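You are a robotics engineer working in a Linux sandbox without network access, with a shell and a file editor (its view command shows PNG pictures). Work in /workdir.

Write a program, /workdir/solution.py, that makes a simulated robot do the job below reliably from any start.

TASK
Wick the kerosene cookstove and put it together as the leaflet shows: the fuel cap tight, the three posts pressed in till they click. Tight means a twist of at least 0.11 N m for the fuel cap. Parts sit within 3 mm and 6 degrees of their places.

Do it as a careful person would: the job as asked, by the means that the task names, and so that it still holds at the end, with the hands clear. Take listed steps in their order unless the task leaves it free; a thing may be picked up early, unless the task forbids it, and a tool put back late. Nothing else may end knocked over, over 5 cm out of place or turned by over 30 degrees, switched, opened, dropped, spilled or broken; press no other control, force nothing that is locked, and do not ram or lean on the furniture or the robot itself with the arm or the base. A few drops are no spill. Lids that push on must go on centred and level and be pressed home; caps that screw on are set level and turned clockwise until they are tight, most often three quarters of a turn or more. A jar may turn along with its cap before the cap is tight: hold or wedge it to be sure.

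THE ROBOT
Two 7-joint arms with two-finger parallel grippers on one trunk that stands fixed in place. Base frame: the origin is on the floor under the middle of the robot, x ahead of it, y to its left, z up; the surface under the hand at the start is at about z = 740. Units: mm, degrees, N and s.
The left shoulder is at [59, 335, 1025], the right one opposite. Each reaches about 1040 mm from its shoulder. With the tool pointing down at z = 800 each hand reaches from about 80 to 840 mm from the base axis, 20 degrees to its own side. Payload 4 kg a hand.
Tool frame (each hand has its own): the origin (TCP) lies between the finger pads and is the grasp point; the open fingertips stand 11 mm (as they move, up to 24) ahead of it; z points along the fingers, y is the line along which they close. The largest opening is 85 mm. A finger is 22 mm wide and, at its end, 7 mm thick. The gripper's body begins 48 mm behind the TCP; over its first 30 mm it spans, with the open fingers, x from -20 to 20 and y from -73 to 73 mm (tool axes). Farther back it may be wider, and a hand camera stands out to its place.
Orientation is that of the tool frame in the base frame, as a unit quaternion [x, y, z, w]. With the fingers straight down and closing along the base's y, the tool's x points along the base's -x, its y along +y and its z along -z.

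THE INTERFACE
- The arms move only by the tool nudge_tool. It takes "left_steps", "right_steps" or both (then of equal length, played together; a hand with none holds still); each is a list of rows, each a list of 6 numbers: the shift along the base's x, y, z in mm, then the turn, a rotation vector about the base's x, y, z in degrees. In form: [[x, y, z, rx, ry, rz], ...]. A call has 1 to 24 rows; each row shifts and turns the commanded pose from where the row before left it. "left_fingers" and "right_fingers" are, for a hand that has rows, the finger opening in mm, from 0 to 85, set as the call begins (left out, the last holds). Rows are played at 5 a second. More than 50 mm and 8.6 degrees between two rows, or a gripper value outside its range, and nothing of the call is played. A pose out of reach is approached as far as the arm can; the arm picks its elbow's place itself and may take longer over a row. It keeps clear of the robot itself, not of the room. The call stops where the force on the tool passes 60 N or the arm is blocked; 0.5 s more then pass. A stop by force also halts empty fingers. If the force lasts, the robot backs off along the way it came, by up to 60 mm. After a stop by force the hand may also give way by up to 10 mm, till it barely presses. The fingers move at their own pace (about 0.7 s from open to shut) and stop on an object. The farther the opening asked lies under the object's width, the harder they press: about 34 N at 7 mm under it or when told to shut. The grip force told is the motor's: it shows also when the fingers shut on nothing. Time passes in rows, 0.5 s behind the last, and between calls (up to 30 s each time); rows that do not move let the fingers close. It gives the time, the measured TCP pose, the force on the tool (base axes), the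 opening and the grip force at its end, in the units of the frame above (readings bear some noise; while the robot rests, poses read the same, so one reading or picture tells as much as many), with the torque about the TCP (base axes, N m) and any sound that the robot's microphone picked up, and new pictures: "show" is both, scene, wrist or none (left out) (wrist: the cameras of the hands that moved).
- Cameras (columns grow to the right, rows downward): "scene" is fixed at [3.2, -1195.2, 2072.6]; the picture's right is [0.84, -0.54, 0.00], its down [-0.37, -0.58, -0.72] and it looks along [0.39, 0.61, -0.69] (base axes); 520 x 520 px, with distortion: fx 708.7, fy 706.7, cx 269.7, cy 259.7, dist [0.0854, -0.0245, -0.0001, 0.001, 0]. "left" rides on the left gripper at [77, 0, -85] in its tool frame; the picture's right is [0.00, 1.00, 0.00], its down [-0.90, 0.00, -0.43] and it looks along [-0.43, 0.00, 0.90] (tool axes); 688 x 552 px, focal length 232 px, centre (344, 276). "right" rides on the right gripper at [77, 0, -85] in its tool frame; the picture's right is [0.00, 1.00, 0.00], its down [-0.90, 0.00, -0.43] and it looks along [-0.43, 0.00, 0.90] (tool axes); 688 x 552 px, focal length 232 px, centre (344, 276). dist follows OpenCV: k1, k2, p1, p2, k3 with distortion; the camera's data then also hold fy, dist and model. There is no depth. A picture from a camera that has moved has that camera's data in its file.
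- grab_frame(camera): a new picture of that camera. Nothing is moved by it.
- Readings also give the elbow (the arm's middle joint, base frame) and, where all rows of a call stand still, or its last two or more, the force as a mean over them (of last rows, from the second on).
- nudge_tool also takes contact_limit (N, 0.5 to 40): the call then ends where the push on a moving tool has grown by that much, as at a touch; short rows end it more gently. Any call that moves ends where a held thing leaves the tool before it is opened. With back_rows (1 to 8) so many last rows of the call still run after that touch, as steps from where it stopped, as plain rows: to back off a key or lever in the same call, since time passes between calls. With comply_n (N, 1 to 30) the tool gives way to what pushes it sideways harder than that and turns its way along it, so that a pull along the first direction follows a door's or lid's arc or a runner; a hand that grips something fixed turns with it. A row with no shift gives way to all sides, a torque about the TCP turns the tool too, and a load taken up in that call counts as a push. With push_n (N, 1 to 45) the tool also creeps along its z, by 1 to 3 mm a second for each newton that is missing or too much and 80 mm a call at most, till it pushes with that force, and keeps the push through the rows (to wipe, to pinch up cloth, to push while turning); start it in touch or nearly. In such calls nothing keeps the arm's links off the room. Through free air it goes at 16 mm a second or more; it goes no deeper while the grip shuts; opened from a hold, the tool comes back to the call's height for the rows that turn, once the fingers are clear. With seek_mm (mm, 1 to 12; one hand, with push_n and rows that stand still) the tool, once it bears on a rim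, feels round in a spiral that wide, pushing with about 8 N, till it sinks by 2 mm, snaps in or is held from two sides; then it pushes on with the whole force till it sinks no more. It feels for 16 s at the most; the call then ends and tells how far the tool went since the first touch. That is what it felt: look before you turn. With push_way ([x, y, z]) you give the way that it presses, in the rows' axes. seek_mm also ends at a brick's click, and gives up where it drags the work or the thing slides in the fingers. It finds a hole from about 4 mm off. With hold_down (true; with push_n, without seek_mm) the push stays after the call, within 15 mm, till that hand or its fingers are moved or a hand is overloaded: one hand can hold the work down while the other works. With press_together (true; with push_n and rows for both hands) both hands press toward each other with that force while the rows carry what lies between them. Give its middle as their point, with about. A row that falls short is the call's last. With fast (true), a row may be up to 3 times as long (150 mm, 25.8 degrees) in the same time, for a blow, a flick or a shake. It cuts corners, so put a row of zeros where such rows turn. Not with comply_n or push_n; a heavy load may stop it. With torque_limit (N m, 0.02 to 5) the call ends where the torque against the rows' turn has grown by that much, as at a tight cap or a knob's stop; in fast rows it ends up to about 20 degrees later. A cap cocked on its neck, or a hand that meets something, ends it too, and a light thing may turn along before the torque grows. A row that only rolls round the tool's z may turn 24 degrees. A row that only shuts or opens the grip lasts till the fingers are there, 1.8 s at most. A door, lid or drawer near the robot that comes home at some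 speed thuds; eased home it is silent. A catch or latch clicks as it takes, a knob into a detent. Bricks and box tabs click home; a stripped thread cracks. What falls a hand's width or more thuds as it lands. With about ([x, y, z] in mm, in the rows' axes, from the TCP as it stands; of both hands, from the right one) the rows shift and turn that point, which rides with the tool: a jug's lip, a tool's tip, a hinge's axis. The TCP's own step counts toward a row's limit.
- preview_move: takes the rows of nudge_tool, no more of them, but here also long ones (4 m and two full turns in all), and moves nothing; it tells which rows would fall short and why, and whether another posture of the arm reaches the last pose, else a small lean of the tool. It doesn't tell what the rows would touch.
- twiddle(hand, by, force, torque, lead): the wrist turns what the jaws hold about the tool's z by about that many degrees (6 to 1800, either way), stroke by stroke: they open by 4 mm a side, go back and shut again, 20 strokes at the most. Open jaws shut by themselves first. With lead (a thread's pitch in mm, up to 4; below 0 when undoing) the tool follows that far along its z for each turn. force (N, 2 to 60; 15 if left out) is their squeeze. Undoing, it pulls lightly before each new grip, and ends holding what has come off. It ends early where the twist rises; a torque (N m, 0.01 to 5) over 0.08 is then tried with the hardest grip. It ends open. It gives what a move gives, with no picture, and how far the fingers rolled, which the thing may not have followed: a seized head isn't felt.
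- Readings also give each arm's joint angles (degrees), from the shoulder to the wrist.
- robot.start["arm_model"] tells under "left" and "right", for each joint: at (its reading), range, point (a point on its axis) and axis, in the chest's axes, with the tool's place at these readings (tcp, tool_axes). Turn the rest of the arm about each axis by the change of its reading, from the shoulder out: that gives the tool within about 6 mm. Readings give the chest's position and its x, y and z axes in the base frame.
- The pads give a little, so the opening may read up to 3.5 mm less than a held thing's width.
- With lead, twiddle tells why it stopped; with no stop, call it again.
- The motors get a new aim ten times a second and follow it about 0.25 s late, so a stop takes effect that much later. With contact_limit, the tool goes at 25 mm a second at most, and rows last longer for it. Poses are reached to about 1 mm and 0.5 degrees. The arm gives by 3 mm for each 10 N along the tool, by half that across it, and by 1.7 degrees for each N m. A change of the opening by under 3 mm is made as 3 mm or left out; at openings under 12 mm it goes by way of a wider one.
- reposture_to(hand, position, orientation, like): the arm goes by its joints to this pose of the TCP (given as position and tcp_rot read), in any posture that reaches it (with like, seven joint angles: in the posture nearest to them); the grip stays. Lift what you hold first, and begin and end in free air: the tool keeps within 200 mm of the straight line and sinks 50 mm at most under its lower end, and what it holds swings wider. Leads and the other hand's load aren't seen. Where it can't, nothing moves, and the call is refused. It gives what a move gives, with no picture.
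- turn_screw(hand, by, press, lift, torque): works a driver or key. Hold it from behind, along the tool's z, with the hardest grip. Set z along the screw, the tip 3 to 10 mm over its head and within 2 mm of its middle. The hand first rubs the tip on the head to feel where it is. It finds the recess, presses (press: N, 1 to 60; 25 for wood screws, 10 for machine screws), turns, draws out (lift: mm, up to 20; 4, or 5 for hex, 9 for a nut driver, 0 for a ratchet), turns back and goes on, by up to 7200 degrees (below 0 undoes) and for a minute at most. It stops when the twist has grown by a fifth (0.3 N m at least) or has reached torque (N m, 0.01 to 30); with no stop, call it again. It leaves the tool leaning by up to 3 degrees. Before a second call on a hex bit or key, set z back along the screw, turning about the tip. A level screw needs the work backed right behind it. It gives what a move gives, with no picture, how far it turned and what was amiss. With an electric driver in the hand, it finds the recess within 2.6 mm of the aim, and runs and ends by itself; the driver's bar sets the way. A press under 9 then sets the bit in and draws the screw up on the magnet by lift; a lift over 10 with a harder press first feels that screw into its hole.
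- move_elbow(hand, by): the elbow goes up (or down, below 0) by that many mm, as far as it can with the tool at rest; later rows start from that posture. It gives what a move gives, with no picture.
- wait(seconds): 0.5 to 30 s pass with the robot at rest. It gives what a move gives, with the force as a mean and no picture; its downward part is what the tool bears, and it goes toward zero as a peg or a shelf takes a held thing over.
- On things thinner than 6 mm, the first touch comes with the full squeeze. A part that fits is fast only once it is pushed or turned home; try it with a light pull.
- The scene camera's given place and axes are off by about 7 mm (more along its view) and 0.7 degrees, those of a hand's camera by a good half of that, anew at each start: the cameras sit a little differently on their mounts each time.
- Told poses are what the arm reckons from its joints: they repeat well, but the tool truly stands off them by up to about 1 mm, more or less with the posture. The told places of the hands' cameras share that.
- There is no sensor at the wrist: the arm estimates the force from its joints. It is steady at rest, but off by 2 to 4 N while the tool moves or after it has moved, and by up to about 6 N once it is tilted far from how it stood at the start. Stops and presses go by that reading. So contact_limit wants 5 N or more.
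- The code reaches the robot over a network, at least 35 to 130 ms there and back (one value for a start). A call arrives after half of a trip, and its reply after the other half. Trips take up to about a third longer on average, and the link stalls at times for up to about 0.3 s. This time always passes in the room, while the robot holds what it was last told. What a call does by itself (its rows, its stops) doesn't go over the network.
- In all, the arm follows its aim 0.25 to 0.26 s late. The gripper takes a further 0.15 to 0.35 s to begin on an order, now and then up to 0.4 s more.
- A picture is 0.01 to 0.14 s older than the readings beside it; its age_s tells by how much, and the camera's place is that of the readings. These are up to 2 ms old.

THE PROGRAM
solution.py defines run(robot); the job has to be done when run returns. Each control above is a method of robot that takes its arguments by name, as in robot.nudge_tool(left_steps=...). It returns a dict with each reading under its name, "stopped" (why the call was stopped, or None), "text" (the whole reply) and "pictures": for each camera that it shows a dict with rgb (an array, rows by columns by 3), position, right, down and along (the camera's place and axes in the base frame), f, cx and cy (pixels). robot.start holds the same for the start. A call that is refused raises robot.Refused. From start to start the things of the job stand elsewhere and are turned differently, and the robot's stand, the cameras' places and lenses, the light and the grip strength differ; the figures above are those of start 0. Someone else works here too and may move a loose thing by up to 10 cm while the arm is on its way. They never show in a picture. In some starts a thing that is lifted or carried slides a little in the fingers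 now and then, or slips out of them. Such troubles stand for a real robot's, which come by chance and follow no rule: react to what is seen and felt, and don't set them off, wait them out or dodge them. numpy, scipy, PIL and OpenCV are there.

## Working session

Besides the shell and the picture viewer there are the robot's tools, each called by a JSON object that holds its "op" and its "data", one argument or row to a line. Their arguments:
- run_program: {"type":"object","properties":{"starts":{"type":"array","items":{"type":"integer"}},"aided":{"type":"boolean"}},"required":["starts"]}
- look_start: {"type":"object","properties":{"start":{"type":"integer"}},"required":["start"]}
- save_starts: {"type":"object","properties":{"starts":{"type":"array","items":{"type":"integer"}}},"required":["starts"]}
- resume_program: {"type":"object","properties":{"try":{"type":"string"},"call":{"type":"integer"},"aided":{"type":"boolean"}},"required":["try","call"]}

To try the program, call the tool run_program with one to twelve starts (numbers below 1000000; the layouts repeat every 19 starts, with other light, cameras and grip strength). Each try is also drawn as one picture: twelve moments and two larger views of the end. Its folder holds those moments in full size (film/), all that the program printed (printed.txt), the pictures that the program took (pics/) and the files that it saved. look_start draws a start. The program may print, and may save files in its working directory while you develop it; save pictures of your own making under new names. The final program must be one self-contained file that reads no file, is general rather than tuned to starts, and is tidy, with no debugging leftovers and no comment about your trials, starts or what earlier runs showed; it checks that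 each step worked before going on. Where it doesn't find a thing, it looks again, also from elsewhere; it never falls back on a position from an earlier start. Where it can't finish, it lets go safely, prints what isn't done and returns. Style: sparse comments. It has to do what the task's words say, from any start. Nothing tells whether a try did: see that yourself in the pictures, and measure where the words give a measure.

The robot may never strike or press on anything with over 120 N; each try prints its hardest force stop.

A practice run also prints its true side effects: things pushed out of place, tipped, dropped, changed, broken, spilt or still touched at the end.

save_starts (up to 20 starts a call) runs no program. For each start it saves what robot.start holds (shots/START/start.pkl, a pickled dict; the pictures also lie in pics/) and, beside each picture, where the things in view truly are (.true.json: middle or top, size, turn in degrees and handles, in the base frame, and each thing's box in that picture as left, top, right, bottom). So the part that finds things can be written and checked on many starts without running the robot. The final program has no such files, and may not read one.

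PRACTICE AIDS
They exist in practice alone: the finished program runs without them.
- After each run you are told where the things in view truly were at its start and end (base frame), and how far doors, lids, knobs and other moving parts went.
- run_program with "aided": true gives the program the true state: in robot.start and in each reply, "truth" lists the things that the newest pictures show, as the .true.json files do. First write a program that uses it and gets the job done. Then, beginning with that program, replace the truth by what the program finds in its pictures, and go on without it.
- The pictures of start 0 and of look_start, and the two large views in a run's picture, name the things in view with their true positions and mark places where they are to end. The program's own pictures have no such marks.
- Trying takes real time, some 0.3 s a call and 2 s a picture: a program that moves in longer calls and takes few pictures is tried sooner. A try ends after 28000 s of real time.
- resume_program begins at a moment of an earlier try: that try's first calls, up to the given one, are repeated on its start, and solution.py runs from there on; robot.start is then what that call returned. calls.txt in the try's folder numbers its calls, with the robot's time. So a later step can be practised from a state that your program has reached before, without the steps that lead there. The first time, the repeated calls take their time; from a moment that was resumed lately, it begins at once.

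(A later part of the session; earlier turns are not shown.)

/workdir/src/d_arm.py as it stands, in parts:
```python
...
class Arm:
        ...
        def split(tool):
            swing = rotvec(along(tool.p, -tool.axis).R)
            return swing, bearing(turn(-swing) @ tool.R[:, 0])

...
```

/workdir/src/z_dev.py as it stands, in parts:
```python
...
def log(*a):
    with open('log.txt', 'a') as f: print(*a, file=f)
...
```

{"op": "run_program", "data": {
  "starts": [28,41,5,18],
  "aided": true
}}

```text
start 28: the program crashed; ended at 1009 s after 762 calls; force stops 0; side effects: none; picture: runs/014_start28/film.png
truly, at the start (base frame, mm): cotton wick middle [545.0, 155.0, 781.0], turned -90.0 degrees; cotton wick middle [545.0, 203.0, 781.0], turned -90.0 degrees; cotton wick middle [545.0, 251.0, 781.0], turned -90.0 degrees; cotton wick middle [545.0, 299.0, 781.0], turned -90.0 degrees; cotton wick middle [497.0, 155.0, 781.0], turned -90.0 degrees; cotton wick middle [497.0, 203.0, 781.0], turned -90.0 degrees; cotton wick middle [497.0, 251.0, 781.0], turned -90.0 degrees; cotton wick middle [497.0, 299.0, 781.0], turned -90.0 degrees; narrow flame sleeve middle [615.0, -190.0, 787.0], turned -90.0 degrees; flame spreader middle [610.0, -280.0, 764.0], turned -90.0 degrees; wide flame sleeve middle [779.0, -381.0, 791.0], turned 106.0 degrees; burner casing middle [728.0, -205.0, 799.0], turned -90.0 degrees; pot ring middle [685.0, 250.0, 764.0], turned -90.0 degrees; fuel cap middle [531.0, -357.0, 761.0], turned -55.0 degrees; stove post middle [515.0, -170.0, 820.0], turned -90.0 degrees; stove post middle [515.0, -230.0, 820.0], turned -90.0 degrees
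truly, at the end (base frame, mm): narrow flame sleeve middle [625.0, -9.0, 877.0], turned -94.0 degrees; flame spreader middle [625.0, -9.0, 917.0], turned -139.0 degrees; wide flame sleeve middle [626.0, -10.0, 883.0], turned -175.0 degrees; burner casing middle [624.0, -10.0, 889.0], turned -26.0 degrees; pot ring middle [685.0, 250.0, 764.0], turned -90.0 degrees; fuel cap middle [535.0, -9.0, 834.0], turned 80.0 degrees; stove post middle [708.0, -10.0, 881.0], turned -150.0 degrees; stove post middle [584.0, 62.0, 881.0], turned -56.0 degrees; stove post middle [515.0, -290.0, 820.0], turned -90.0 degrees; kerosene stove tank middle [625.0, -10.0, 801.0], turned -90.0 degrees; wick parts board middle [630.0, -10.0, 757.0], turned -90.0 degrees
the fingers missed the narrow flame sleeve; trying again
the stove post is not where it was; trying again
the stove post is not where it was; trying again
the stove post is not where it was; trying again
the stove post is not where it was; trying again
the stove post is not where it was; trying again
the stove post is not where it was; trying again
the stove post is not where it was; trying again
the stove post is not where it was; trying again
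Traceback (most recent call last):
  File "solution.py", line 1338, in run
    job.do(seat)
    ~~~~~~^^^^^^
  File "solution.py", line 1323, in do
    raise Trouble(f"the {seat.shape.name} is not in its place")
<run_path>.Trouble: the stove post is not in its place

start 41: the program crashed; ended at 121 s after 65 calls; force stops 0; side effects: none; picture: runs/014_start41/film.png
truly, at the start (base frame, mm): cotton wick middle [545.0, 55.0, 781.0], turned -90.0 degrees; cotton wick middle [545.0, 103.0, 781.0], turned -90.0 degrees; cotton wick middle [545.0, 151.0, 781.0], turned -90.0 degrees; cotton wick middle [545.0, 199.0, 781.0], turned -90.0 degrees; cotton wick middle [497.0, 55.0, 781.0], turned -90.0 degrees; cotton wick middle [497.0, 103.0, 781.0], turned -90.0 degrees; cotton wick middle [497.0, 151.0, 781.0], turned -90.0 degrees; cotton wick middle [497.0, 199.0, 781.0], turned -90.0 degrees; narrow flame sleeve middle [482.0, -464.0, 787.0], turned 114.0 degrees; flame spreader middle [571.0, -401.0, 764.0], turned -180.0 degrees; wide flame sleeve middle [774.0, -443.0, 793.0], turned -101.0 degrees; burner casing middle [728.0, -305.0, 799.0], turned -90.0 degrees; pot ring middle [685.0, 150.0, 764.0], turned -90.0 degrees; fuel cap middle [545.0, -556.0, 749.0], turned 100.0 degrees; stove post middle [515.0, -270.0, 820.0], turned -90.0 degrees; stove post middle [515.0, -330.0, 820.0], turned -90.0 degrees
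truly, at the end (base frame, mm): cotton wick middle [545.0, 55.0, 781.0], turned -90.0 degrees; cotton wick middle [545.0, 103.0, 781.0], turned -90.0 degrees; cotton wick middle [545.0, 151.0, 781.0], turned -90.0 degrees; cotton wick middle [545.0, 199.0, 781.0], turned -90.0 degrees; cotton wick middle [497.0, 55.0, 781.0], turned -90.0 degrees; cotton wick middle [497.0, 103.0, 781.0], turned -90.0 degrees; cotton wick middle [497.0, 151.0, 781.0], turned -90.0 degrees; cotton wick middle [497.0, 199.0, 781.0], turned -90.0 degrees; narrow flame sleeve middle [482.0, -464.0, 787.0], turned 114.0 degrees; flame spreader middle [571.0, -401.0, 764.0], turned -180.0 degrees; wide flame sleeve middle [774.0, -443.0, 793.0], turned -101.0 degrees; burner casing middle [728.0, -305.0, 799.0], turned -90.0 degrees; pot ring middle [685.0, 150.0, 764.0], turned -90.0 degrees; fuel cap middle [668.0, -567.0, 755.0], turned -61.0 degrees; stove post middle [515.0, -270.0, 820.0], turned -90.0 degrees; stove post middle [515.0, -330.0, 820.0], turned -90.0 degrees
the fuel cap is out of reach; trying again
the fuel cap is out of reach; trying again
the fuel cap is out of reach; trying again
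the fuel cap is out of reach; trying again
the fuel cap is out of reach; trying again
the fuel cap is out of reach; trying again
the fuel cap is out of reach; trying again
Traceback (most recent call last):
  File "solution.py", line 1338, in run
    job.do(seat)
    ~~~~~~^^^^^^
  File "solution.py", line 1323, in do
    raise Trouble(f"the {seat.shape.name} is not in its place")
<run_path>.Trouble: the fuel cap is not in its place

start 5: the program ran to its end; ended at 859 s after 635 calls; force stops 0; side effects: none; picture: runs/014_start5/film.png
truly, at the start (base frame, mm): cotton wick middle [595.0, 255.0, 781.0], turned -90.0 degrees; cotton wick middle [595.0, 303.0, 781.0], turned -90.0 degrees; cotton wick middle [595.0, 351.0, 781.0], turned -90.0 degrees; cotton wick middle [595.0, 399.0, 781.0], turned -90.0 degrees; cotton wick middle [547.0, 255.0, 781.0], turned -90.0 degrees; cotton wick middle [547.0, 303.0, 781.0], turned -90.0 degrees; cotton wick middle [547.0, 351.0, 781.0], turned -90.0 degrees; cotton wick middle [547.0, 399.0, 781.0], turned -90.0 degrees; narrow flame sleeve middle [461.0, -85.0, 767.0], turned -86.0 degrees; flame spreader middle [570.0, -319.0, 761.0], turned 137.0 degrees; wide flame sleeve middle [803.0, -283.0, 793.0], turned 159.0 degrees; burner casing middle [778.0, -105.0, 799.0], turned -90.0 degrees; pot ring middle [722.0, 361.0, 764.0], turned 89.0 degrees; fuel cap middle [683.0, -156.0, 761.0], turned 132.0 degrees; stove post middle [565.0, -70.0, 820.0], turned -90.0 degrees; stove post middle [565.0, -130.0, 820.0], turned -90.0 degrees
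truly, at the end (base frame, mm): cotton wick middle [676.0, 54.0, 841.0], turned -16.0 degrees; cotton wick middle [649.0, 65.0, 841.0], turned -164.0 degrees; cotton wick middle [639.0, 90.0, 841.0], turned 137.0 degrees; cotton wick middle [650.0, 115.0, 841.0], turned -166.0 degrees; flame spreader middle [675.0, 90.0, 917.0], turned -91.0 degrees; wide flame sleeve middle [674.0, 90.0, 883.0], turned 171.0 degrees; burner casing middle [674.0, 90.0, 889.0], turned -22.0 degrees; pot ring middle [675.0, 90.0, 949.0], turned 30.0 degrees; fuel cap middle [585.0, 90.0, 834.0], turned -93.0 degrees; stove post middle [758.0, 90.0, 881.0], turned -15.0 degrees; stove post middle [634.0, 162.0, 881.0], turned -47.0 degrees; stove post middle [634.0, 18.0, 881.0], turned -31.0 degrees
the burner casing slipped out of the hand; trying again

start 18: the program crashed; ended at 941 s after 662 calls; force stops 0; side effects: none; picture: runs/014_start18/film.png
truly, at the start (base frame, mm): cotton wick middle [645.0, 255.0, 781.0], turned -90.0 degrees; cotton wick middle [645.0, 303.0, 781.0], turned -90.0 degrees; cotton wick middle [645.0, 351.0, 781.0], turned -90.0 degrees; cotton wick middle [645.0, 399.0, 781.0], turned -90.0 degrees; cotton wick middle [597.0, 255.0, 781.0], turned -90.0 degrees; cotton wick middle [597.0, 303.0, 781.0], turned -90.0 degrees; cotton wick middle [597.0, 351.0, 781.0], turned -90.0 degrees; cotton wick middle [597.0, 399.0, 781.0], turned -90.0 degrees; narrow flame sleeve middle [683.0, -105.0, 787.0], turned 89.0 degrees; flame spreader middle [695.0, -195.0, 764.0], turned -109.0 degrees; wide flame sleeve middle [897.0, -315.0, 788.0], turned 1.0 degrees; burner casing middle [828.0, -105.0, 799.0], turned -90.0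 degrees; pot ring middle [785.0, 350.0, 764.0], turned -90.0 degrees; fuel cap middle [878.0, -207.0, 761.0], turned -172.0 degrees; stove post middle [615.0, -70.0, 820.0], turned -90.0 degrees; stove post middle [615.0, -130.0, 820.0], turned -90.0 degrees
truly, at the end (base frame, mm): cotton wick middle [690.0, 90.0, 841.0], turned 136.0 degrees; cotton wick middle [762.0, 90.0, 841.0], turned -152.0 degrees; cotton wick middle [699.0, 115.0, 841.0], turned -163.0 degrees; narrow flame sleeve middle [725.0, 90.0, 877.0], turned 59.0 degrees; flame spreader middle [726.0, 90.0, 917.0], turned -172.0 degrees; wide flame sleeve middle [722.0, 89.0, 886.0], turned 36.0 degrees; burner casing middle [713.0, 87.0, 892.0], turned -77.0 degrees; pot ring middle [785.0, 350.0, 764.0], turned -90.0 degrees; fuel cap middle [635.0, 90.0, 834.0], turned -52.0 degrees; stove post middle [808.0, 90.0, 881.0], turned 15.0 degrees; stove post middle [684.0, 162.0, 881.0], turned -74.0 degrees; stove post middle [509.0, 150.0, 808.0], turned -56.0 degrees; kerosene stove tank middle [725.0, 89.0, 801.0], turned -90.0 degrees; wick parts board middle [730.0, 90.0, 757.0], turned -90.0 degrees; kerosene stove leaflet middle [994.0, 90.0, 873.0], turned -90.0 degrees
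the post does not click; trying again
the stove post is not where it was; trying again
Traceback (most recent call last):
  File "solution.py", line 1338, in run
    job.do(seat)
    ~~~~~~^^^^^^
  File "solution.py", line 1310, in do
    self.look_for(seat.shape)
    ~~~~~~~~~~~~~^^^^^^^^^^^^
  File "solution.py", line 1119, in look_for
    raise Lost(f"the {shape.name} is not to be found")
<run_path>.Lost: the stove post is not to be found
```

```bash
cd /workdir; cat > lg.sh <<'E'
#!/bin/bash
# lg.sh run [from-regex] : dev notes, wicks left out
grep '^##\|^view' runs/$1/log.txt | awk '/^view/{v=$2;next}{print v, $0}' | sed -n "/${2:-plan}/,\$p" | sed 's/## //; s/flame sleeve//; s/  */ /g; s/\[ /[/g' | cut -c1-${W:-150}
E
chmod +x lg.sh; ./lg.sh 014_start28 'plan narrow' | head -62; grep -h twists runs/014_*/log.txt; grep -h '## cap' runs/014_*/log.txt
```

```text
46 plan narrow ('right', 2.3, 15)
47 again narrow 0.76 [-0.5 -0.9 0. ] err[0.2 0.5 0. ] tilt 0.0/0
51 search narrow [0.55 0.23]
51 plan narrow ('right', 3.2, 0)
52 again narrow 0.57 [-0.2 -1.1 0. ] err[0. -0.1 0. ] tilt 0.0/0
53 load narrow 0.49/87 [1.4 0.2 -0.3] [0. 1. -0.] nominal err[-0.1 0.5 -0.2] tilt 0.4/1 fit err[0.6 0.3 0. ] tilt 1.3/1
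53 stove 0.74/146 [625.2 -9.4 752. ] [-0.3 0.2 0. ]
53 lower narrow [0. 0. 0.] [0.6 0.3 0.2]
54 seated 0.54/101 [-0. 0.3 0. ] err[0.2 -0.4 0. ] tilt 0.0/0
54 plan flame spreader ('right', 0.3, 15)
55 again flame spreader 0.62 [-0.5 -1.3 0. ] err[0.2 0.2 -0.6] tilt 0.2/0
56 load flame spreader 0.62/41 [-0.2 0.2 0.2] [0. 0.1 -0. ] nominal err[0.3 0.5 -0.6] tilt 0.1/1 fit err[0.3 0.2 -0.9] tilt 0.1/1
56 stove 0.80/103 [625.2 -9.4 752. ] [-0.1 -0.2 0. ]
56 lower flame spreader [0. 0. 0.] [0.3 0.5 0. ]
57 seated 0.53/69 [-0.1 0.3 0. ] err[0.2 -0.4 0.5] tilt 0.0/0
57 plan wide ('right', 1.8, 26)
58 again wide 0.70 [0.9 -1.2 -1.3] err[-0.2 1.2 0.1] tilt 14.0/13
59 load wide 0.43/71 [0.5 0.1 -0.2] [-0. 0.5 0. ] nominal err[-0.4 -0.4 -1.1] tilt 0.2/3 fit err[-0.3 -0.3 -0.7] tilt 0.6/3
59 stove 0.80/74 [625.2 -9.4 752. ] [-0.8 0.3 0. ]
59 lower wide [0. 0. 0.] [0.7 0.5 7.3]
59 lower wide [2. 0. 0.] [-0.7 -2.2 6.7]
59 lower wide [-2. 0. 0.] [1.5 1.7 7.5]
59 lower wide [1. 1.7 0. ] [1.1 -1.8 1.3]
60 seated 0.66/97 [0.5 -0.6 0. ] err[-0.8 0.6 0. ] tilt 0.0/0
60 plan burner casing ('right', 1.0, 22)
61 again burner casing 0.74 [0. -0.6 0. ] err[0.3 0.4 0.8] tilt 0.0/0
62 load burner casing 0.62/75 [-0.2 1.1 2.1] [-0.6 -0.3 -0. ] nominal err[-1.2 1. 1.7] tilt 0.4/0 fit err[-0.2 0.9 -0.3] tilt 0.2/0
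62 stove 0.65/69 [625.2 -9.4 752. ] [-0.3 0.5 0. ]
62 lower burner casing [0. 0. 0.] [0.5 -0.3 -0.3]
63 seated 0.63/84 [0.1 -0.9 0. ] err[0.2 1.6 0.1] tilt 0.0/0
63 plan stove post ('right', 1.2, 28)
64 again post in its holder 0.43 [-0.4 -1.3 0. ] err[-0.6 -1.2 0. ] tilt 0.0/0
65 load stove post 0.36/53 [1.1 0.2 1.3] [0. 0.3 -0. ] nominal err[-0.6 -0.5 0.7] tilt 0.0/0 fit err[0.7 -0.4 0. ] tilt 0.3/0
65 stove 0.34/14 [625.2 -9.4 752. ] [0.1 0.2 0. ]
65 lower stove post [0. 0. 0.] [0.1 0.2 1.4]
66 seated 0.56/66 [-0.3 -0.4 0. ] err[0.2 0.6 -1. ] tilt 0.0/0
66 plan stove post ('right', 0.7, 15)
67 again post in its holder 0.32 [0.9 -0.7 0. ] err[1.2 0.2 0. ] tilt 0.0/0
68 load stove post 0.36/49 [0.9 0. -0.1] [0. 0.6 -0. ] nominal err[0.9 0.7 0.4] tilt 0.1/0 fit err[1.1 0.6 0.7] tilt 0.6/0
68 stove 0.62/40 [625.2 -9.4 752. ] [-0.1 0.1 0. ]
68 lower stove post [0. 0. 0.] [-0.5 1. 2. ]
69 seated 0.58/65 [0.3 -0.1 0. ] err[-0.3 0.4 -1. ] tilt 0.0/0
69 plan stove post ('right', 0.2, 15)
70 again post in its holder 0.25 [0.4 0.3 0. ] err[-192.3 -278.9 -61. ] tilt 0.0/0
74 search post in its holder [0.36 0.32 0.24 0.12]
74 search stove post [0.29 0.27 0.27 0.27]
78 search post in its holder [0.2 0.15 0.12 0.08]
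78 search stove post [0.28 0.28 0.28 0.26]
82 search post in its holder [0.44 0.28 0.24 0.1 ]
82 plan stove post ('right', 0.2, 15)
83 again post in its holder 0.22 [-0. -0.8 0. ] err[-192.8 -280.2 -61. ] tilt 0.0/0
87 search post in its holder [0.35 0.33 0.24 0.09]
87 search stove post [0.29 0.28 0.28 0.28]
91 search post in its holder [0.18 0.17 0.12 0.11]
91 search stove post [0.28 0.28 0.28 0.25]
95 search post in its holder [0.43 0.26 0.24 0.13]
95 plan stove post ('right', 0.2, 15)
96 again post in its holder 0.25 [0.4 0.4 0. ] err[-192.2 -278.9 -61. ] tilt 0.0/0
100 search post in its holder [0.36 0.32 0.25]
100 search stove post [0.3 0.3 0.29 0.27]
104 search post in its holder [0.17 0.16 0.16 0.16]
104 search stove post [0.29 0.26 0.25 0.25]
## twists 12 [ 0.   -0.03  0.09  0.21  0.06  0.04  0.13  0.12  0.01 -0.11  0.14  0.18] [-0.    0.16  0.32  0.34]
## twists 12 [ 0.   -0.18 -0.21 -0.11 -0.11 -0.05 -0.2  -0.15 -0.08 -0.12 -0.09 -0.06] [0.05 0.14 0.6  0.53]
## twists 12 [ 0.   -0.01  0.04  0.15  0.12  0.09 -0.16  0.07 -0.03 -0.03  0.05  0.11] [ 0.08  0.04  0.18  0.16  0.3   0.15 -0.02  0.1   0.44  0.64]
## cap True 0.49 [635.   89.3 824.6] err[-0.  -0.7 -0.4] tilt 0.0/0
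## cap True 0.55 [535.2  -9.4 824.5] err[ 0.2 -0.4 -0.5] tilt 0.0/0
## cap True 0.68 [586.   89.4 825.1] err[ 1.  -0.6  0.1] tilt 0.0/0
```

```bash
cd /workdir && ./lg.sh 014_start18 'plan narrow' | head -70;  ./lg.sh 014_start41 | head
```

```text
48 plan narrow ('right', 6.3, 45)
49 again narrow 0.50 [0.5 -1.7 0. ] err[0.5 -1.1 0. ] tilt 0.0/0
50 load narrow 0.48/53 [0. 0. -0.9] [0. 0.3 0. ] nominal err[0. -1.1 0.1] tilt 0.3/0 fit err[-0.1 -1.5 0.7] tilt 0.1/0
50 stove 0.70/134 [724.9 89.8 752. ] [-0.3 -0.1 0. ]
50 lower narrow [0. 0. 0.] [0. -0.5 0.3]
51 seated 0.56/84 [0.2 0.8 0. ] err[-0.1 -0.2 0. ] tilt 0.0/0
51 plan flame spreader ('right', 1.1, 28)
52 again flame spreader 0.77 [0.2 -0.6 0. ] err[0.4 0.2 -0.1] tilt 0.2/0
53 load flame spreader 0.62/41 [-0.3 0.2 -0.1] [-0. -0.4 0. ] nominal err[0.1 0.6 0.4] tilt 0.1/0 fit err[-0. 0.2 0.4] tilt 0.5/0
53 stove 0.86/102 [724.9 89.8 752. ] [-0.1 0.2 0. ]
53 lower flame spreader [0. 0. 0.] [0.6 0.2 0. ]
54 seated 0.51/69 [0.7 0.7 0. ] err[-0.1 -0.2 0.5] tilt 0.0/0
54 plan wide ('right', 2.2, 26)
55 again wide 0.78 [-0.5 -1.7 0. ] err[0.5 0.1 0. ] tilt 0.0/0
56 load wide 0.47/105 [0.2 -1.5 -1.1] [1.2 0.1 -0. ] nominal err[1.1 0.5 -1.1] tilt 0.2/2 fit err[0.6 1.1 0. ] tilt 1.0/2
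56 stove 0.80/100 [724.9 89.8 752. ] [0.1 0.6 0. ]
56 lower wide [0. 0. 0.] [0.9 -0.1 -0.2]
57 seated 0.66/95 [0.1 -0.3 0. ] err[-0.1 0.8 0. ] tilt 0.0/0
57 plan burner casing ('right', 1.5, 32)
58 again burner casing 0.64 [0.6 -0.7 0. ] err[0.5 -0.1 0.1] tilt 0.0/0
59 load burner casing 0.68/73 [-0.8 0.8 -1.7] [-0.6 -0.3 0. ] nominal err[0.8 1.4 0.8] tilt 0.2/1 fit err[0.5 0. 1.8] tilt 0.7/1
59 stove 0.57/69 [724.9 89.8 752. ] [-0.1 0.3 0. ]
59 lower burner casing [0. 0. 0.] [0.2 0.3 0.4]
60 seated 0.61/82 [-0.1 -0.1 0. ] err[0.9 -0.2 0.1] tilt 0.0/0
60 plan stove post ('left', 2.8, 40)
61 again post in its holder 0.44 [1.2 -0.3 0. ] err[0.9 -0.5 0. ] tilt 0.0/0
62 load stove post 0.61/47 [-1.5 -0.2 -2. ] [-0. -0.7 0. ] nominal err[0.6 -0.1 0.6] tilt 0.5/0 fit err[-0.9 -0.4 1.1] tilt 0.2/0
62 stove 0.44/8 [725. 89.2 752. ] [0.3 -0. 0. ]
62 lower stove post [0. 0. 0.] [-0.7 -0.3 2.8]
63 seated 0.55/59 [0.2 0.1 0. ] err[-0. -0.8 -1. ] tilt 0.0/0
63 plan stove post ('left', 1.5, 28)
64 again post in its holder 0.37 [-0.2 -0.2 0. ] err[-0.1 0.4 0. ] tilt 0.0/0
65 load stove post 0.32/50 [-0.6 -0.2 -0.3] [-0. -0.3 0. ] nominal err[0.3 -0.5 0.7] tilt 0.3/0 fit err[0.3 -0.2 0.7] tilt 0.2/0
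65 stove 0.51/35 [725. 89.2 752. ] [0.7 -0.5 0. ]
65 lower stove post [0. 0. 0.] [0.4 0.6 1.6]
66 seated 0.51/66 [0.3 0.6 0. ] err[-0.5 -0.9 -1. ] tilt 0.0/0
66 plan stove post ('right', 1.0, 28)
67 again post in its holder 0.40 [-0.3 -1.1 0. ] err[-193.2 -280.6 -61. ] tilt 0.0/0
68 load stove post 0.48/42 [1.4 0.2 1.2] [0. 0.7 -0. ] nominal err[-124.9 -73. 34.9] tilt 0.4/0 fit err[-124. -72.4 34.5] tilt 0.8/0
68 stove 0.49/30 [724.9 89.8 752. ] [0.1 -0.3 0. ]
68 lower stove post [0. 0. 0.] [-0. -0.2 10.3]
68 lower stove post [2. 0. 0.] [-1.3 -2.4 0.9]
69 load stove post 0.31/41 [3.8 -0. 1.8] [-0. 2.1 -0. ] nominal err[-172.4 -11. -44. ] tilt 0.7/0 fit err[-172.5 -9.3 -43.9] tilt 2.7/0
69 plan stove post ('right', 0.5, 28)
70 again post in its holder 0.27 [-1.1 0.3 0. ] err[-174.8 -11.7 -73. ] tilt 0.0/0
74 search post in its holder [0.25 0.16 0.15]
74 search stove post []
78 search post in its holder [0.19 0.15 0.13]
78 search stove post [0.28 0.28 0.24 0.23]
82 search post in its holder [0.33 0.32 0.27 0.08]
82 search stove post [0.32 0.31 0.28 0.25]
85 search post in its holder [0.3 0.27 0.14 0.12]
85 search stove post [0.27 0.27 0.26 0.25]
18 plan fuel cap None
19 again fuel cap 0.44 [-0. 0.2 0. ] err[-1.1 -0.3 0. ] tilt 180.0/180
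20 load fuel cap 0.37/39 [-0.2 -0.1 -1. ] [-0. -0.5 -0. ] nominal err[-0.5 0.7 0.3] tilt 90.2/90 fit err[-1. 0.4 1.2] tilt 89.7/90
20 plan fuel cap None
20 plan fuel cap None
20 plan fuel cap None
20 plan fuel cap None
20 plan fuel cap None
20 plan fuel cap None
20 plan fuel cap None
```

```bash
cd /workdir && sed -n '/^view 68/,/^view 69/p' runs/014_start18/log.txt | cut -c1-175 | sed "s/{'contact_limit': 7.0}/CL/; s/ (.\..)//" | head -50; cat > vw.py <<'E'
import sys
from PIL import Image
import numpy as np
# vw.py run:n[:x0,y0,x1,y1] ...
ims=[]
for a in sys.argv[1:]:
    p=a.split(':'); im=Image.open(f'/workdir/runs/{p[0]}/v{int(p[1]):03d}.png'); box=tuple(map(int,p[2].split(','))) if len(p)>2 else (174,130,514,470)
    im=Image.fromarray((255*(np.array(im)/255.)**.75).astype(np.uint8)).crop(box); S=440/im.height; ims.append(im.resize((int(im.width*S),440),Image.BICUBIC))
c=3; rows=[ims[i:i+c] for i in range(0,len(ims),c)]
M=Image.new('RGB',(max(sum(i.width for i in r) for r in rows),440*len(rows)))
for j,r in enumerate(rows):
    x=0
    for i in r: M.paste(i,(x,440*j)); x+=i.width
M.save('/workdir/v/a.png')
E
python vw.py 014_start18:67 014_start18:68 014_start18:69 014_start28:70 014_start28:59 014_start28:62
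```

```text
view 68 right
## load stove post 0.48/42 [1.4 0.2 1.2] [ 0.   0.7 -0. ] nominal err[-124.9  -73.    34.9] tilt 0.4/0 fit err[-124.   -72.4   34.5] tilt 0.8/0
## stove 0.49/30 [724.9  89.8 752. ] [ 0.1 -0.3  0. ]
584 nudge r 5 CL t 836.1 [678.5, 11.9, 963.6] F [3.2, -0.4, 2.2] T [-0.13, 0.58, 0.29] o 13.7 q [22, 41, -4, 68, -8, 44, 24] 
585 nudge r 1  t 836.9 [677.6, 12.5, 962.8] F [2.6, -0.2, 1.7] T [-0.16, 0.39, 0.28] o 13.7 q [22, 41, -4, 67, -8, 46, 24] 
586 nudge r 1  t 837.7 [676.8, 12.1, 964.8] F [3.3, -0.1, 1.3] T [-0.12, 0.53, 0.28] o 13.7 q [22, 40, -4, 69, -8, 44, 24] 
587 nudge r 1  t 838.5 [677.5, 11.8, 963.0] F [2.8, 0.3, 1.5] T [-0.19, 0.48, 0.22] o 13.7 q [22, 40, -4, 68, -8, 44, 24] 
588 nudge r 13 CL t 841.2 [677.4, 11.9, 951.8] F [2.2, 1.2, 3.3] T [-0.28, 0.48, 0.14] o 13.7 q [22, 41, -5, 70, -8, 42, 24] ["stopped in row 10 (rig
## lower stove post [0. 0. 0.] [-0.  -0.2 10.3]
589 nudge r 1  t 842.0 [677.3, 11.9, 956.3] F [1.3, 0.6, 0.9] T [-0.13, 0.18, 0.01] o 13.7 q [22, 41, -4, 69, -7, 44, 24] 
590 nudge r 1 CL t 842.8 [675.9, 11.4, 956.7] F [2.5, 0.0, 0.0] T [0.0, 0.26, 0.11] o 13.7 q [22, 40, -4, 70, -8, 43, 23] 
591 nudge r 1  t 843.7 [676.6, 10.6, 955.5] F [3.5, 1.2, 1.1] T [-0.04, 0.1, 0.05] o 13.7 q [21, 41, -5, 69, -8, 44, 24] 
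592 nudge r 1  t 844.5 [674.8, 10.7, 955.9] F [1.8, 0.3, 1.4] T [-0.02, 0.26, 0.07] o 13.7 q [22, 40, -5, 70, -7, 43, 24] 
593 nudge r 1  t 845.4 [676.8, 10.3, 954.8] F [1.4, 0.7, 1.8] T [0.02, 0.25, 0.03] o 13.7 q [22, 41, -5, 69, -8, 44, 24] 
594 nudge r 9 CL t 847.8 [676.1, 9.7, 942.4] F [1.8, -0.3, 7.7] T [-0.15, 0.53, 0.07] o 13.7 q [21, 41, -5, 71, -8, 41, 25] 
## lower stove post [2. 0. 0.] [-1.3 -2.4  0.9]
595 nudge r 2  t 848.9 [676.3, 10.1, 942.4] F [1.0, -0.4, 9.9] T [-0.21, 0.59, 0.04] o 13.7 q [21, 41, -5, 71, -8, 41, 25] 
596 nudge r 2  t 849.9 [676.7, 10.6, 942.7] F [0.8, -0.1, 11.6] T [-0.19, 0.53, 0.06] o 13.7 q [21, 41, -5, 71, -8, 40, 25] 
597 nudge r 2  t 850.9 [676.6, 11.1, 942.7] F [0.8, -0.5, 13.0] T [-0.1, 0.56, 0.06] o 13.7 q [21, 41, -5, 71, -8, 40, 25] 
598 nudge r 2  t 851.9 [677.2, 11.4, 942.6] F [0.0, -1.1, 15.0] T [-0.05, 0.5, 0.05] o 13.7 q [21, 41, -5, 71, -8, 40, 25] 
599 nudge r 2  t 852.9 [677.0, 11.4, 942.6] F [0.3, -1.0, 16.7] T [-0.01, 0.47, 0.04] o 13.7 q [21, 41, -5, 72, -8, 40, 25] 
600 nudge r 2  t 853.9 [677.2, 11.5, 942.5] F [-0.3, -1.6, 18.7] T [0.01, 0.46, 0.05] o 13.7 q [21, 41, -5, 72, -8, 39, 25] 
601 nudge r 2  t 854.9 [677.9, 11.7, 942.4] F [-0.8, -1.9, 20.7] T [0.04, 0.47, 0.06] o 13.7 q [21, 41, -5, 72, -8, 39, 25] 
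602 nudge r 2  t 855.9 [678.2, 12.0, 942.3] F [-1.6, -2.5, 22.7] T [0.09, 0.48, 0.07] o 13.7 q [21, 41, -6, 72, -8, 39, 25] 
603 nudge r 2  t 856.9 [678.1, 12.0, 942.3] F [-0.7, -2.3, 24.7] T [0.11, 0.47, 0.06] o 13.7 q [21, 41, -6, 72, -8, 38, 25] 
604 nudge r 2  t 857.9 [678.2, 12.1, 942.2] F [-1.1, -2.7, 26.9] T [0.12, 0.45, 0.06] o 13.7 q [21, 41, -6, 72, -8, 38, 25] 
605 nudge r 5  t 859.7 [675.6, 10.0, 1079.6] F [1.5, -0.2, -1.1] T [0.11, 0.16, 0.05] o 13.7 q [22, 37, -4, 54, -6, 63, 21] 
606 nudge r 8  t 861.9 [510.0, 142.0, 1102.3] F [1.3, -1.5, 0.0] T [0.27, 0.1, 0.22] o 13.7 q [26, 36, -20, 53, -9, 72, 49] 
607 nudge r 6  t 863.9 [511.1, 142.0, 898.4] F [2.5, -0.6, 3.5] T [-0.22, 0.28, 0.23] o 13.7 q [24, 44, -20, 77, -11, 42, 59] 
view 69 right
```

View /workdir/v/a.png

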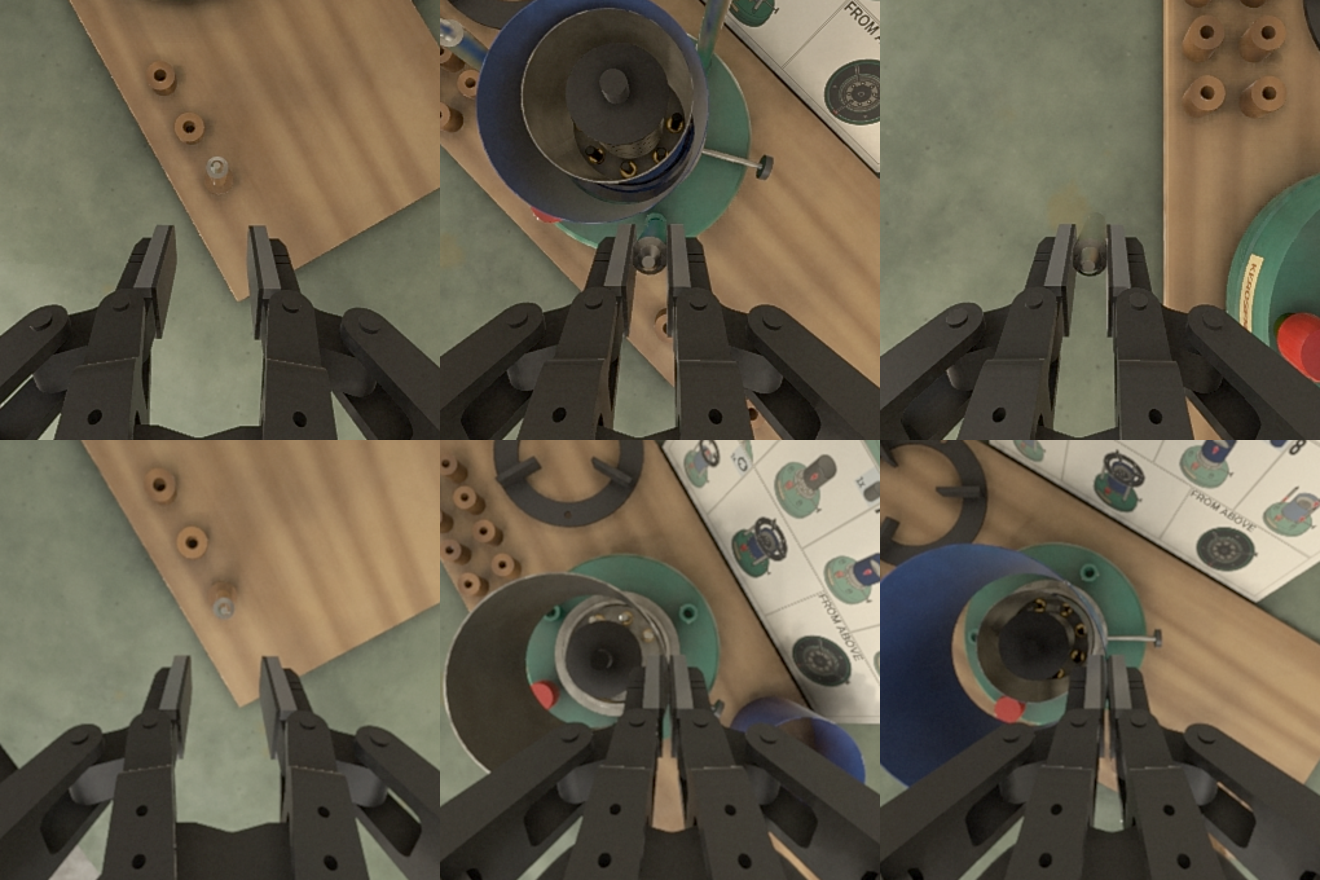

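```bash
cd /workdir && cat > calls.sh <<'E'
#!/bin/bash
# calls.sh run viewA viewB
sed -n "/^view $2 /,/^view $3 /p" runs/$1/log.txt | grep -v '^## \(load\|stove\)' | sed "s/{'contact_limit': 7.0}/CL/; s/ ([0-9.]*)//; s/ T \[[^]]*\]//; s/ q \[[^]]*\]//; s/nudge //; s/(.* hand): //; s/_fingers//; s/, / /g" | cut -c1-${W:-110}
E
chmod +x calls.sh; ./calls.sh 014_start18 62 63; ./calls.sh 014_start18 65 66 | tail -14; python vw.py 014_start18:62 014_start18:63 014_start18:65:174,80,514,420
```

```text
view 62 left
519 l 5 CL t 752.4 [799.4 86.3 963.2] F [0.4 -0.4 -1.2] o 13.3 
520 l 1  t 753.2 [799.1 86.2 963.9] F [0.4 -0.2 -1.8] o 13.3 
521 l 1  t 754.0 [798.1 86.6 963.9] F [0.6 -0.2 -1.3] o 13.3 
522 l 1  t 754.8 [799.6 87.6 962.7] F [1.4 -0.3 -1.8] o 13.3 
523 l 13 CL t 758.2 [798.2 86.3 944.3] F [-0.1 -0.1 0.1] o 13.3 ["stopped in row 13 the force on the tool chan
## lower stove post [0. 0. 0.] [-0.7 -0.3  2.8]
524 l 2  t 759.2 [798.2 86.3 944.2] F [-0.2 0.0 1.7] o 13.3 
525 l 2  t 760.2 [798.3 86.2 944.2] F [-0.6 0.2 3.8] o 13.3 
526 l 2  t 761.3 [798.4 86.2 944.1] F [-1.6 0.5 5.9] o 13.3 
527 l 2  t 762.3 [798.8 86.1 944.2] F [-1.8 0.5 7.9] o 13.3 
528 l 2  t 763.3 [798.8 86.3 944.1] F [-1.5 0.2 9.7] o 13.3 
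529 l 2  t 764.3 [799.3 86.2 944.0] F [-0.6 0.6 10.5] o 13.3 
530 l 2  t 765.3 [799.6 86.0 943.6] F [-1.3 0.7 12.9] o 13.3 
531 l 2  t 766.3 [799.9 86.2 943.4] F [-1.2 0.5 14.7] o 13.3 
532 l 2  t 767.3 [799.9 86.1 943.4] F [-1.5 0.3 15.9] o 13.3 
533 l 2  t 768.3 [799.4 86.8 942.7] F [-3.6 1.4 17.2] o 13.3 ['heard: snap']
534 l 1  t 769.1 [799.5 86.7 942.7] F [-4.6 1.7 16.9] o 13.3 
535 l 1 {'left': 21.2} t 771.2 [797.7 86.9 942.7] F [-0.3 -0.4 -1.7] o 21.3 
536 l 4  t 772.6 [779.1 81.2 947.2] F [1.1 1.0 -1.0] o 21.3 
537 l 2  t 773.6 [738.2 71.8 1009.1] F [0.5 -1.8 -1.7] o 21.3 
view 63 left
554 l 13 CL t 798.3 [679.6 168.8 942.6] F [-0.6 -1.2 -1.0] o 14.1 ["stopped in row 13 the force on the tool ch
## lower stove post [0. 0. 0.] [0.4 0.6 1.6]
555 l 2  t 799.3 [679.7 168.9 942.6] F [-1.1 -1.0 1.8] o 14.1 
556 l 2  t 800.3 [679.9 168.9 942.5] F [-1.8 -0.8 4.4] o 14.1 
557 l 2  t 801.3 [679.6 168.7 942.5] F [-1.3 -0.9 6.5] o 14.1 
558 l 2  t 802.3 [680.0 168.3 942.4] F [-1.6 -0.4 9.2] o 14.1 
559 l 2  t 803.3 [680.1 168.1 942.3] F [-1.5 -0.9 11.3] o 14.1 
560 l 2  t 804.3 [680.9 167.5 942.1] F [-1.7 -1.1 13.3] o 14.1 
561 l 2  t 805.3 [680.0 168.3 941.2] F [-3.7 0.5 14.1] o 14.1 ['heard: snap']
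562 l 1  t 806.1 [680.0 168.3 941.2] F [-3.7 0.0 14.2] o 14.1 
563 l 1 {'left': 21.2} t 808.2 [678.6 169.2 941.2] F [0.7 -1.9 -1.0] o 21.7 
564 l 4  t 809.6 [671.2 181.2 955.7] F [-0.8 -3.3 -2.5] o 21.7 
565 l 2  t 810.6 [656.6 208.2 1019.3] F [1.3 -1.6 -2.8] o 21.7 
view 66 left
```

View /workdir/v/a.png

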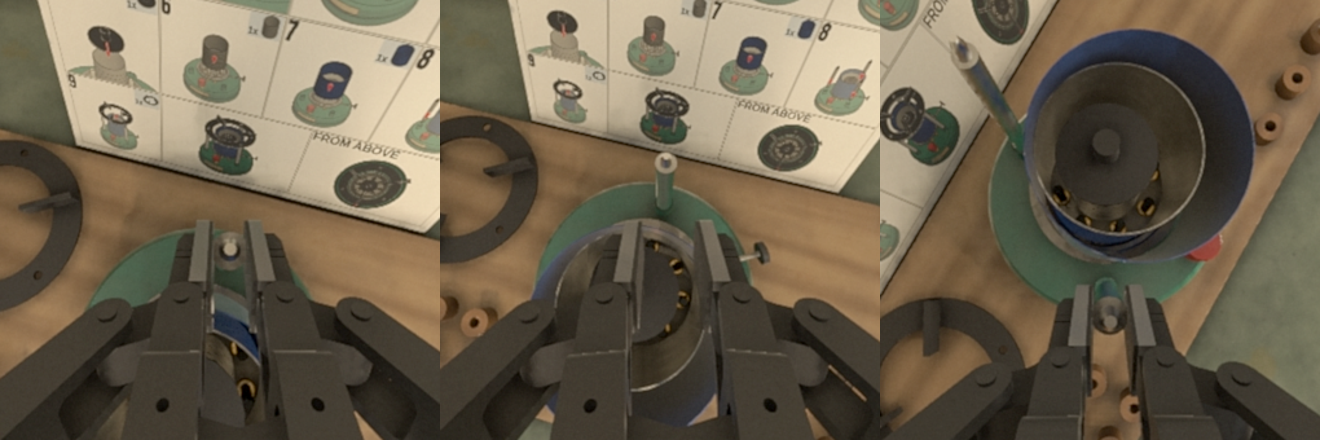

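```bash
cd /workdir && W=200 ./calls.sh 014_start28 47 48 | head -12; grep -n -B7 -A4 "held thing" runs/014_start5/log.txt | sed "s/{'contact_limit': 7.0}/CL/; s/ ([0-9.]*)//; s/ q \[[^]]*\]//; s/nudge //" | cut -c1-170; ./lg.sh 014_start5 'plan burner' | head -12; python vw.py 014_start28:47 014_start28:48:100,60,588,480 014_start28:52
```

```text
view 47 right
## again narrow flame sleeve 0.76 [-0.5 -0.9  0. ] err[0.2 0.5 0. ] tilt 0.0/0
371 r 3  t 522.6 [604.7 -179.3 858.4] F [0.3 -0.1 0.7] o 74.4 
372 r 1  t 523.3 [604.6 -179.3 858.9] F [0.5 -0.2 0.5] o 74.4 
373 r 1  t 524.1 [604.2 -178.0 859.0] F [0.7 0.1 -0.2] o 74.4 
374 r 1  t 524.9 [604.3 -178.5 859.1] F [-0.3 1.1 0.4] o 74.4 
375 r 12 CL t 527.3 [609.0 -182.7 837.8] F [0.2 1.3 1.5] o 74.4 ["stopped in row 9 the force on the tool changed by as much as was asked; the commanded pose now lies on the row's line as far along as 
376 r 1 {'right': 74.0} t 528.1 [608.5 -182.9 837.7] F [0.0 0.6 1.1] o 74.4 
377 r 4  t 529.5 [602.9 -177.4 866.1] F [0.6 1.1 -0.5] o 74.4 
378 r 2  t 530.5 [591.6 -166.1 924.1] F [0.4 0.5 -0.6] o 74.4 
379 r 2  t 531.5 [592.2 -165.9 929.5] F [-0.2 0.5 -1.2] o 74.4 
380 r 7 {'right': 85.0} t 533.4 [638.2 -136.4 1020.0] F [0.7 1.0 -1.2] o 85.2 
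55 plan burner casing ('right', 1.3, 32)
56 again burner casing 0.69 [0.5 0.6 0. ] err[0.6 0.2 0.1] tilt 0.0/0
60 search burner casing [0.66 0.66 0.66 0.66]
60 plan burner casing ('right', 1.3, 32)
61 again burner casing 0.62 [-0. 0.3 0. ] err[0.6 0. 0.1] tilt 0.0/0
62 load burner casing 0.17/69 [-0.3 -0.2 -0.4] [0.2 -0.2 0. ] nominal err[0.5 3.1 2.2] tilt 0.1/3 fit err[0.1 3.1 2.4] tilt 0.3/3
62 stove 0.51/44 [675.1 89.9 752. ] [-0.2 -0.1 0. ]
62 lower burner casing [0. 0. 0.] [0.7 0.3 -0.5]
63 seated 0.59/96 [-1.2 -0.9 0. ] err[1.1 0.9 0.1] tilt 0.0/0
63 plan stove post ('left', 1.9, 28)
64 again post in its holder 0.50 [0.7 0.2 0. ] err[0.6 -0.2 0. ] tilt 0.0/0
65 load stove post 0.40/48 [1.1 -0.1 1.4] [0. 0.3 -0. ] nominal err[-0.8 -0.7 0.3] tilt 0.1/0 fit err[0.5 -0.9 -0.4] tilt 0.4/0
```

View /workdir/v/a.png

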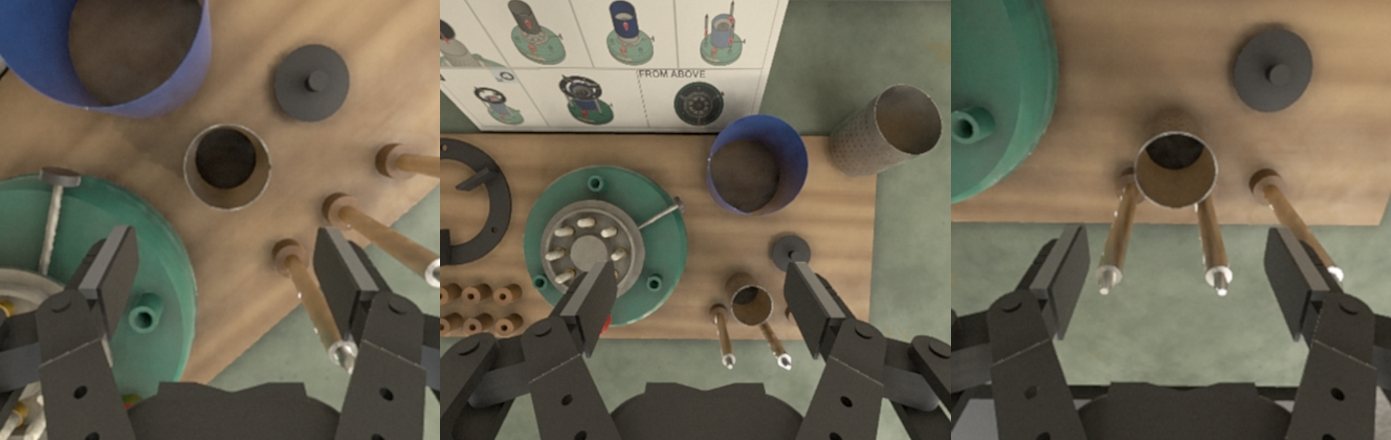

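```bash
cd /workdir && W=150 ./calls.sh 014_start5 56 57 | sed -n 6,12p;  W=150 ./calls.sh 014_start5 61 62 | sed -n 7,13p; grep -h "right_fingers': 0.0\|left_fingers': 0.0" runs/014_start{5,18,28}/log.txt | sed 's/.* o //; s/ q.*//' | awk '{printf "%s ", $1}'; python vw.py 014_start5:56 014_start5:62 014_start5:61
```

```text
464 r 1  t 641.2 [722.1 -137.8 899.3] F [0.3 1.3 -0.3] o 20.2 
465 r 12 CL t 644.2 [742.1 -149.6 860.8] F [-0.8 0.5 0.9] o 20.2 
466 r 1  t 644.9 [742.0 -149.3 860.8] F [-1.1 1.3 0.3] o 20.2 
467 r 1  t 645.6 [742.4 -150.0 860.9] F [-0.9 0.8 -0.2] o 20.2 
468 r 1  t 646.4 [743.0 -150.6 861.8] F [-0.7 0.9 0.2] o 20.2 
469 r 1 {'right': 0.0} t 647.7 [742.5 -149.3 861.4] F [-0.2 0.4 0.2] o 2.2 
470 r 6  t 649.5 [742.0 -149.8 1064.8] F [0.8 0.6 -2.4] o 2.2 
488 r 12 CL t 667.8 [726.6 -114.0 861.9] F [-1.5 0.4 0.5] o 19.4 
489 r 1  t 668.6 [727.5 -113.5 860.6] F [-0.9 0.1 0.3] o 19.4 
490 r 1  t 669.3 [728.0 -114.2 862.0] F [-0.8 0.5 0.2] o 19.4 
491 r 1  t 670.0 [726.7 -114.1 861.1] F [-0.6 -0.2 0.3] o 19.4 
492 r 1 {'right': 0.0} t 671.2 [726.7 -114.6 860.5] F [-0.3 -0.5 1.3] o 2.9 
493 r 6  t 672.9 [726.5 -114.4 1064.2] F [0.7 0.9 -1.6] o 2.9 
494 r 8  t 675.1 [680.8 33.4 1065.2] F [0.6 1.6 -2.3] o 2.9 
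29.5 31.0 29.5 29.9 31.0 31.0 30.2 29.5 30.2 31.0 31.0 29.5 29.9 31.0 7.9 7.9 7.6 7.6 7.6 7.6 7.9 7.6 53.6 13.7 3.6 2.2 2.9 13.3 13.7 14.0 7.2 4.9 29.6 30.8 30.4 29.6 30.4 30.8 30.8 30.0 30.0 30.8 30.8 30.4 29.6 30.8 8.0 7.6 7.6 7.6 7.6 7.6 7.6 7.6 53.6 14.1 4.6 4.2 13.3 14.1 13.7 30.4 30.0 30.0 30.8 30.8 30.4 29.5 30.4 30.8 30.8 30.0 30.0 30.8 30.4 7.6 7.6 7.9 7.9 7.9 7.9 7.9 7.6 55.6 13.9 4.0 2.4 13.9 13.7 
```

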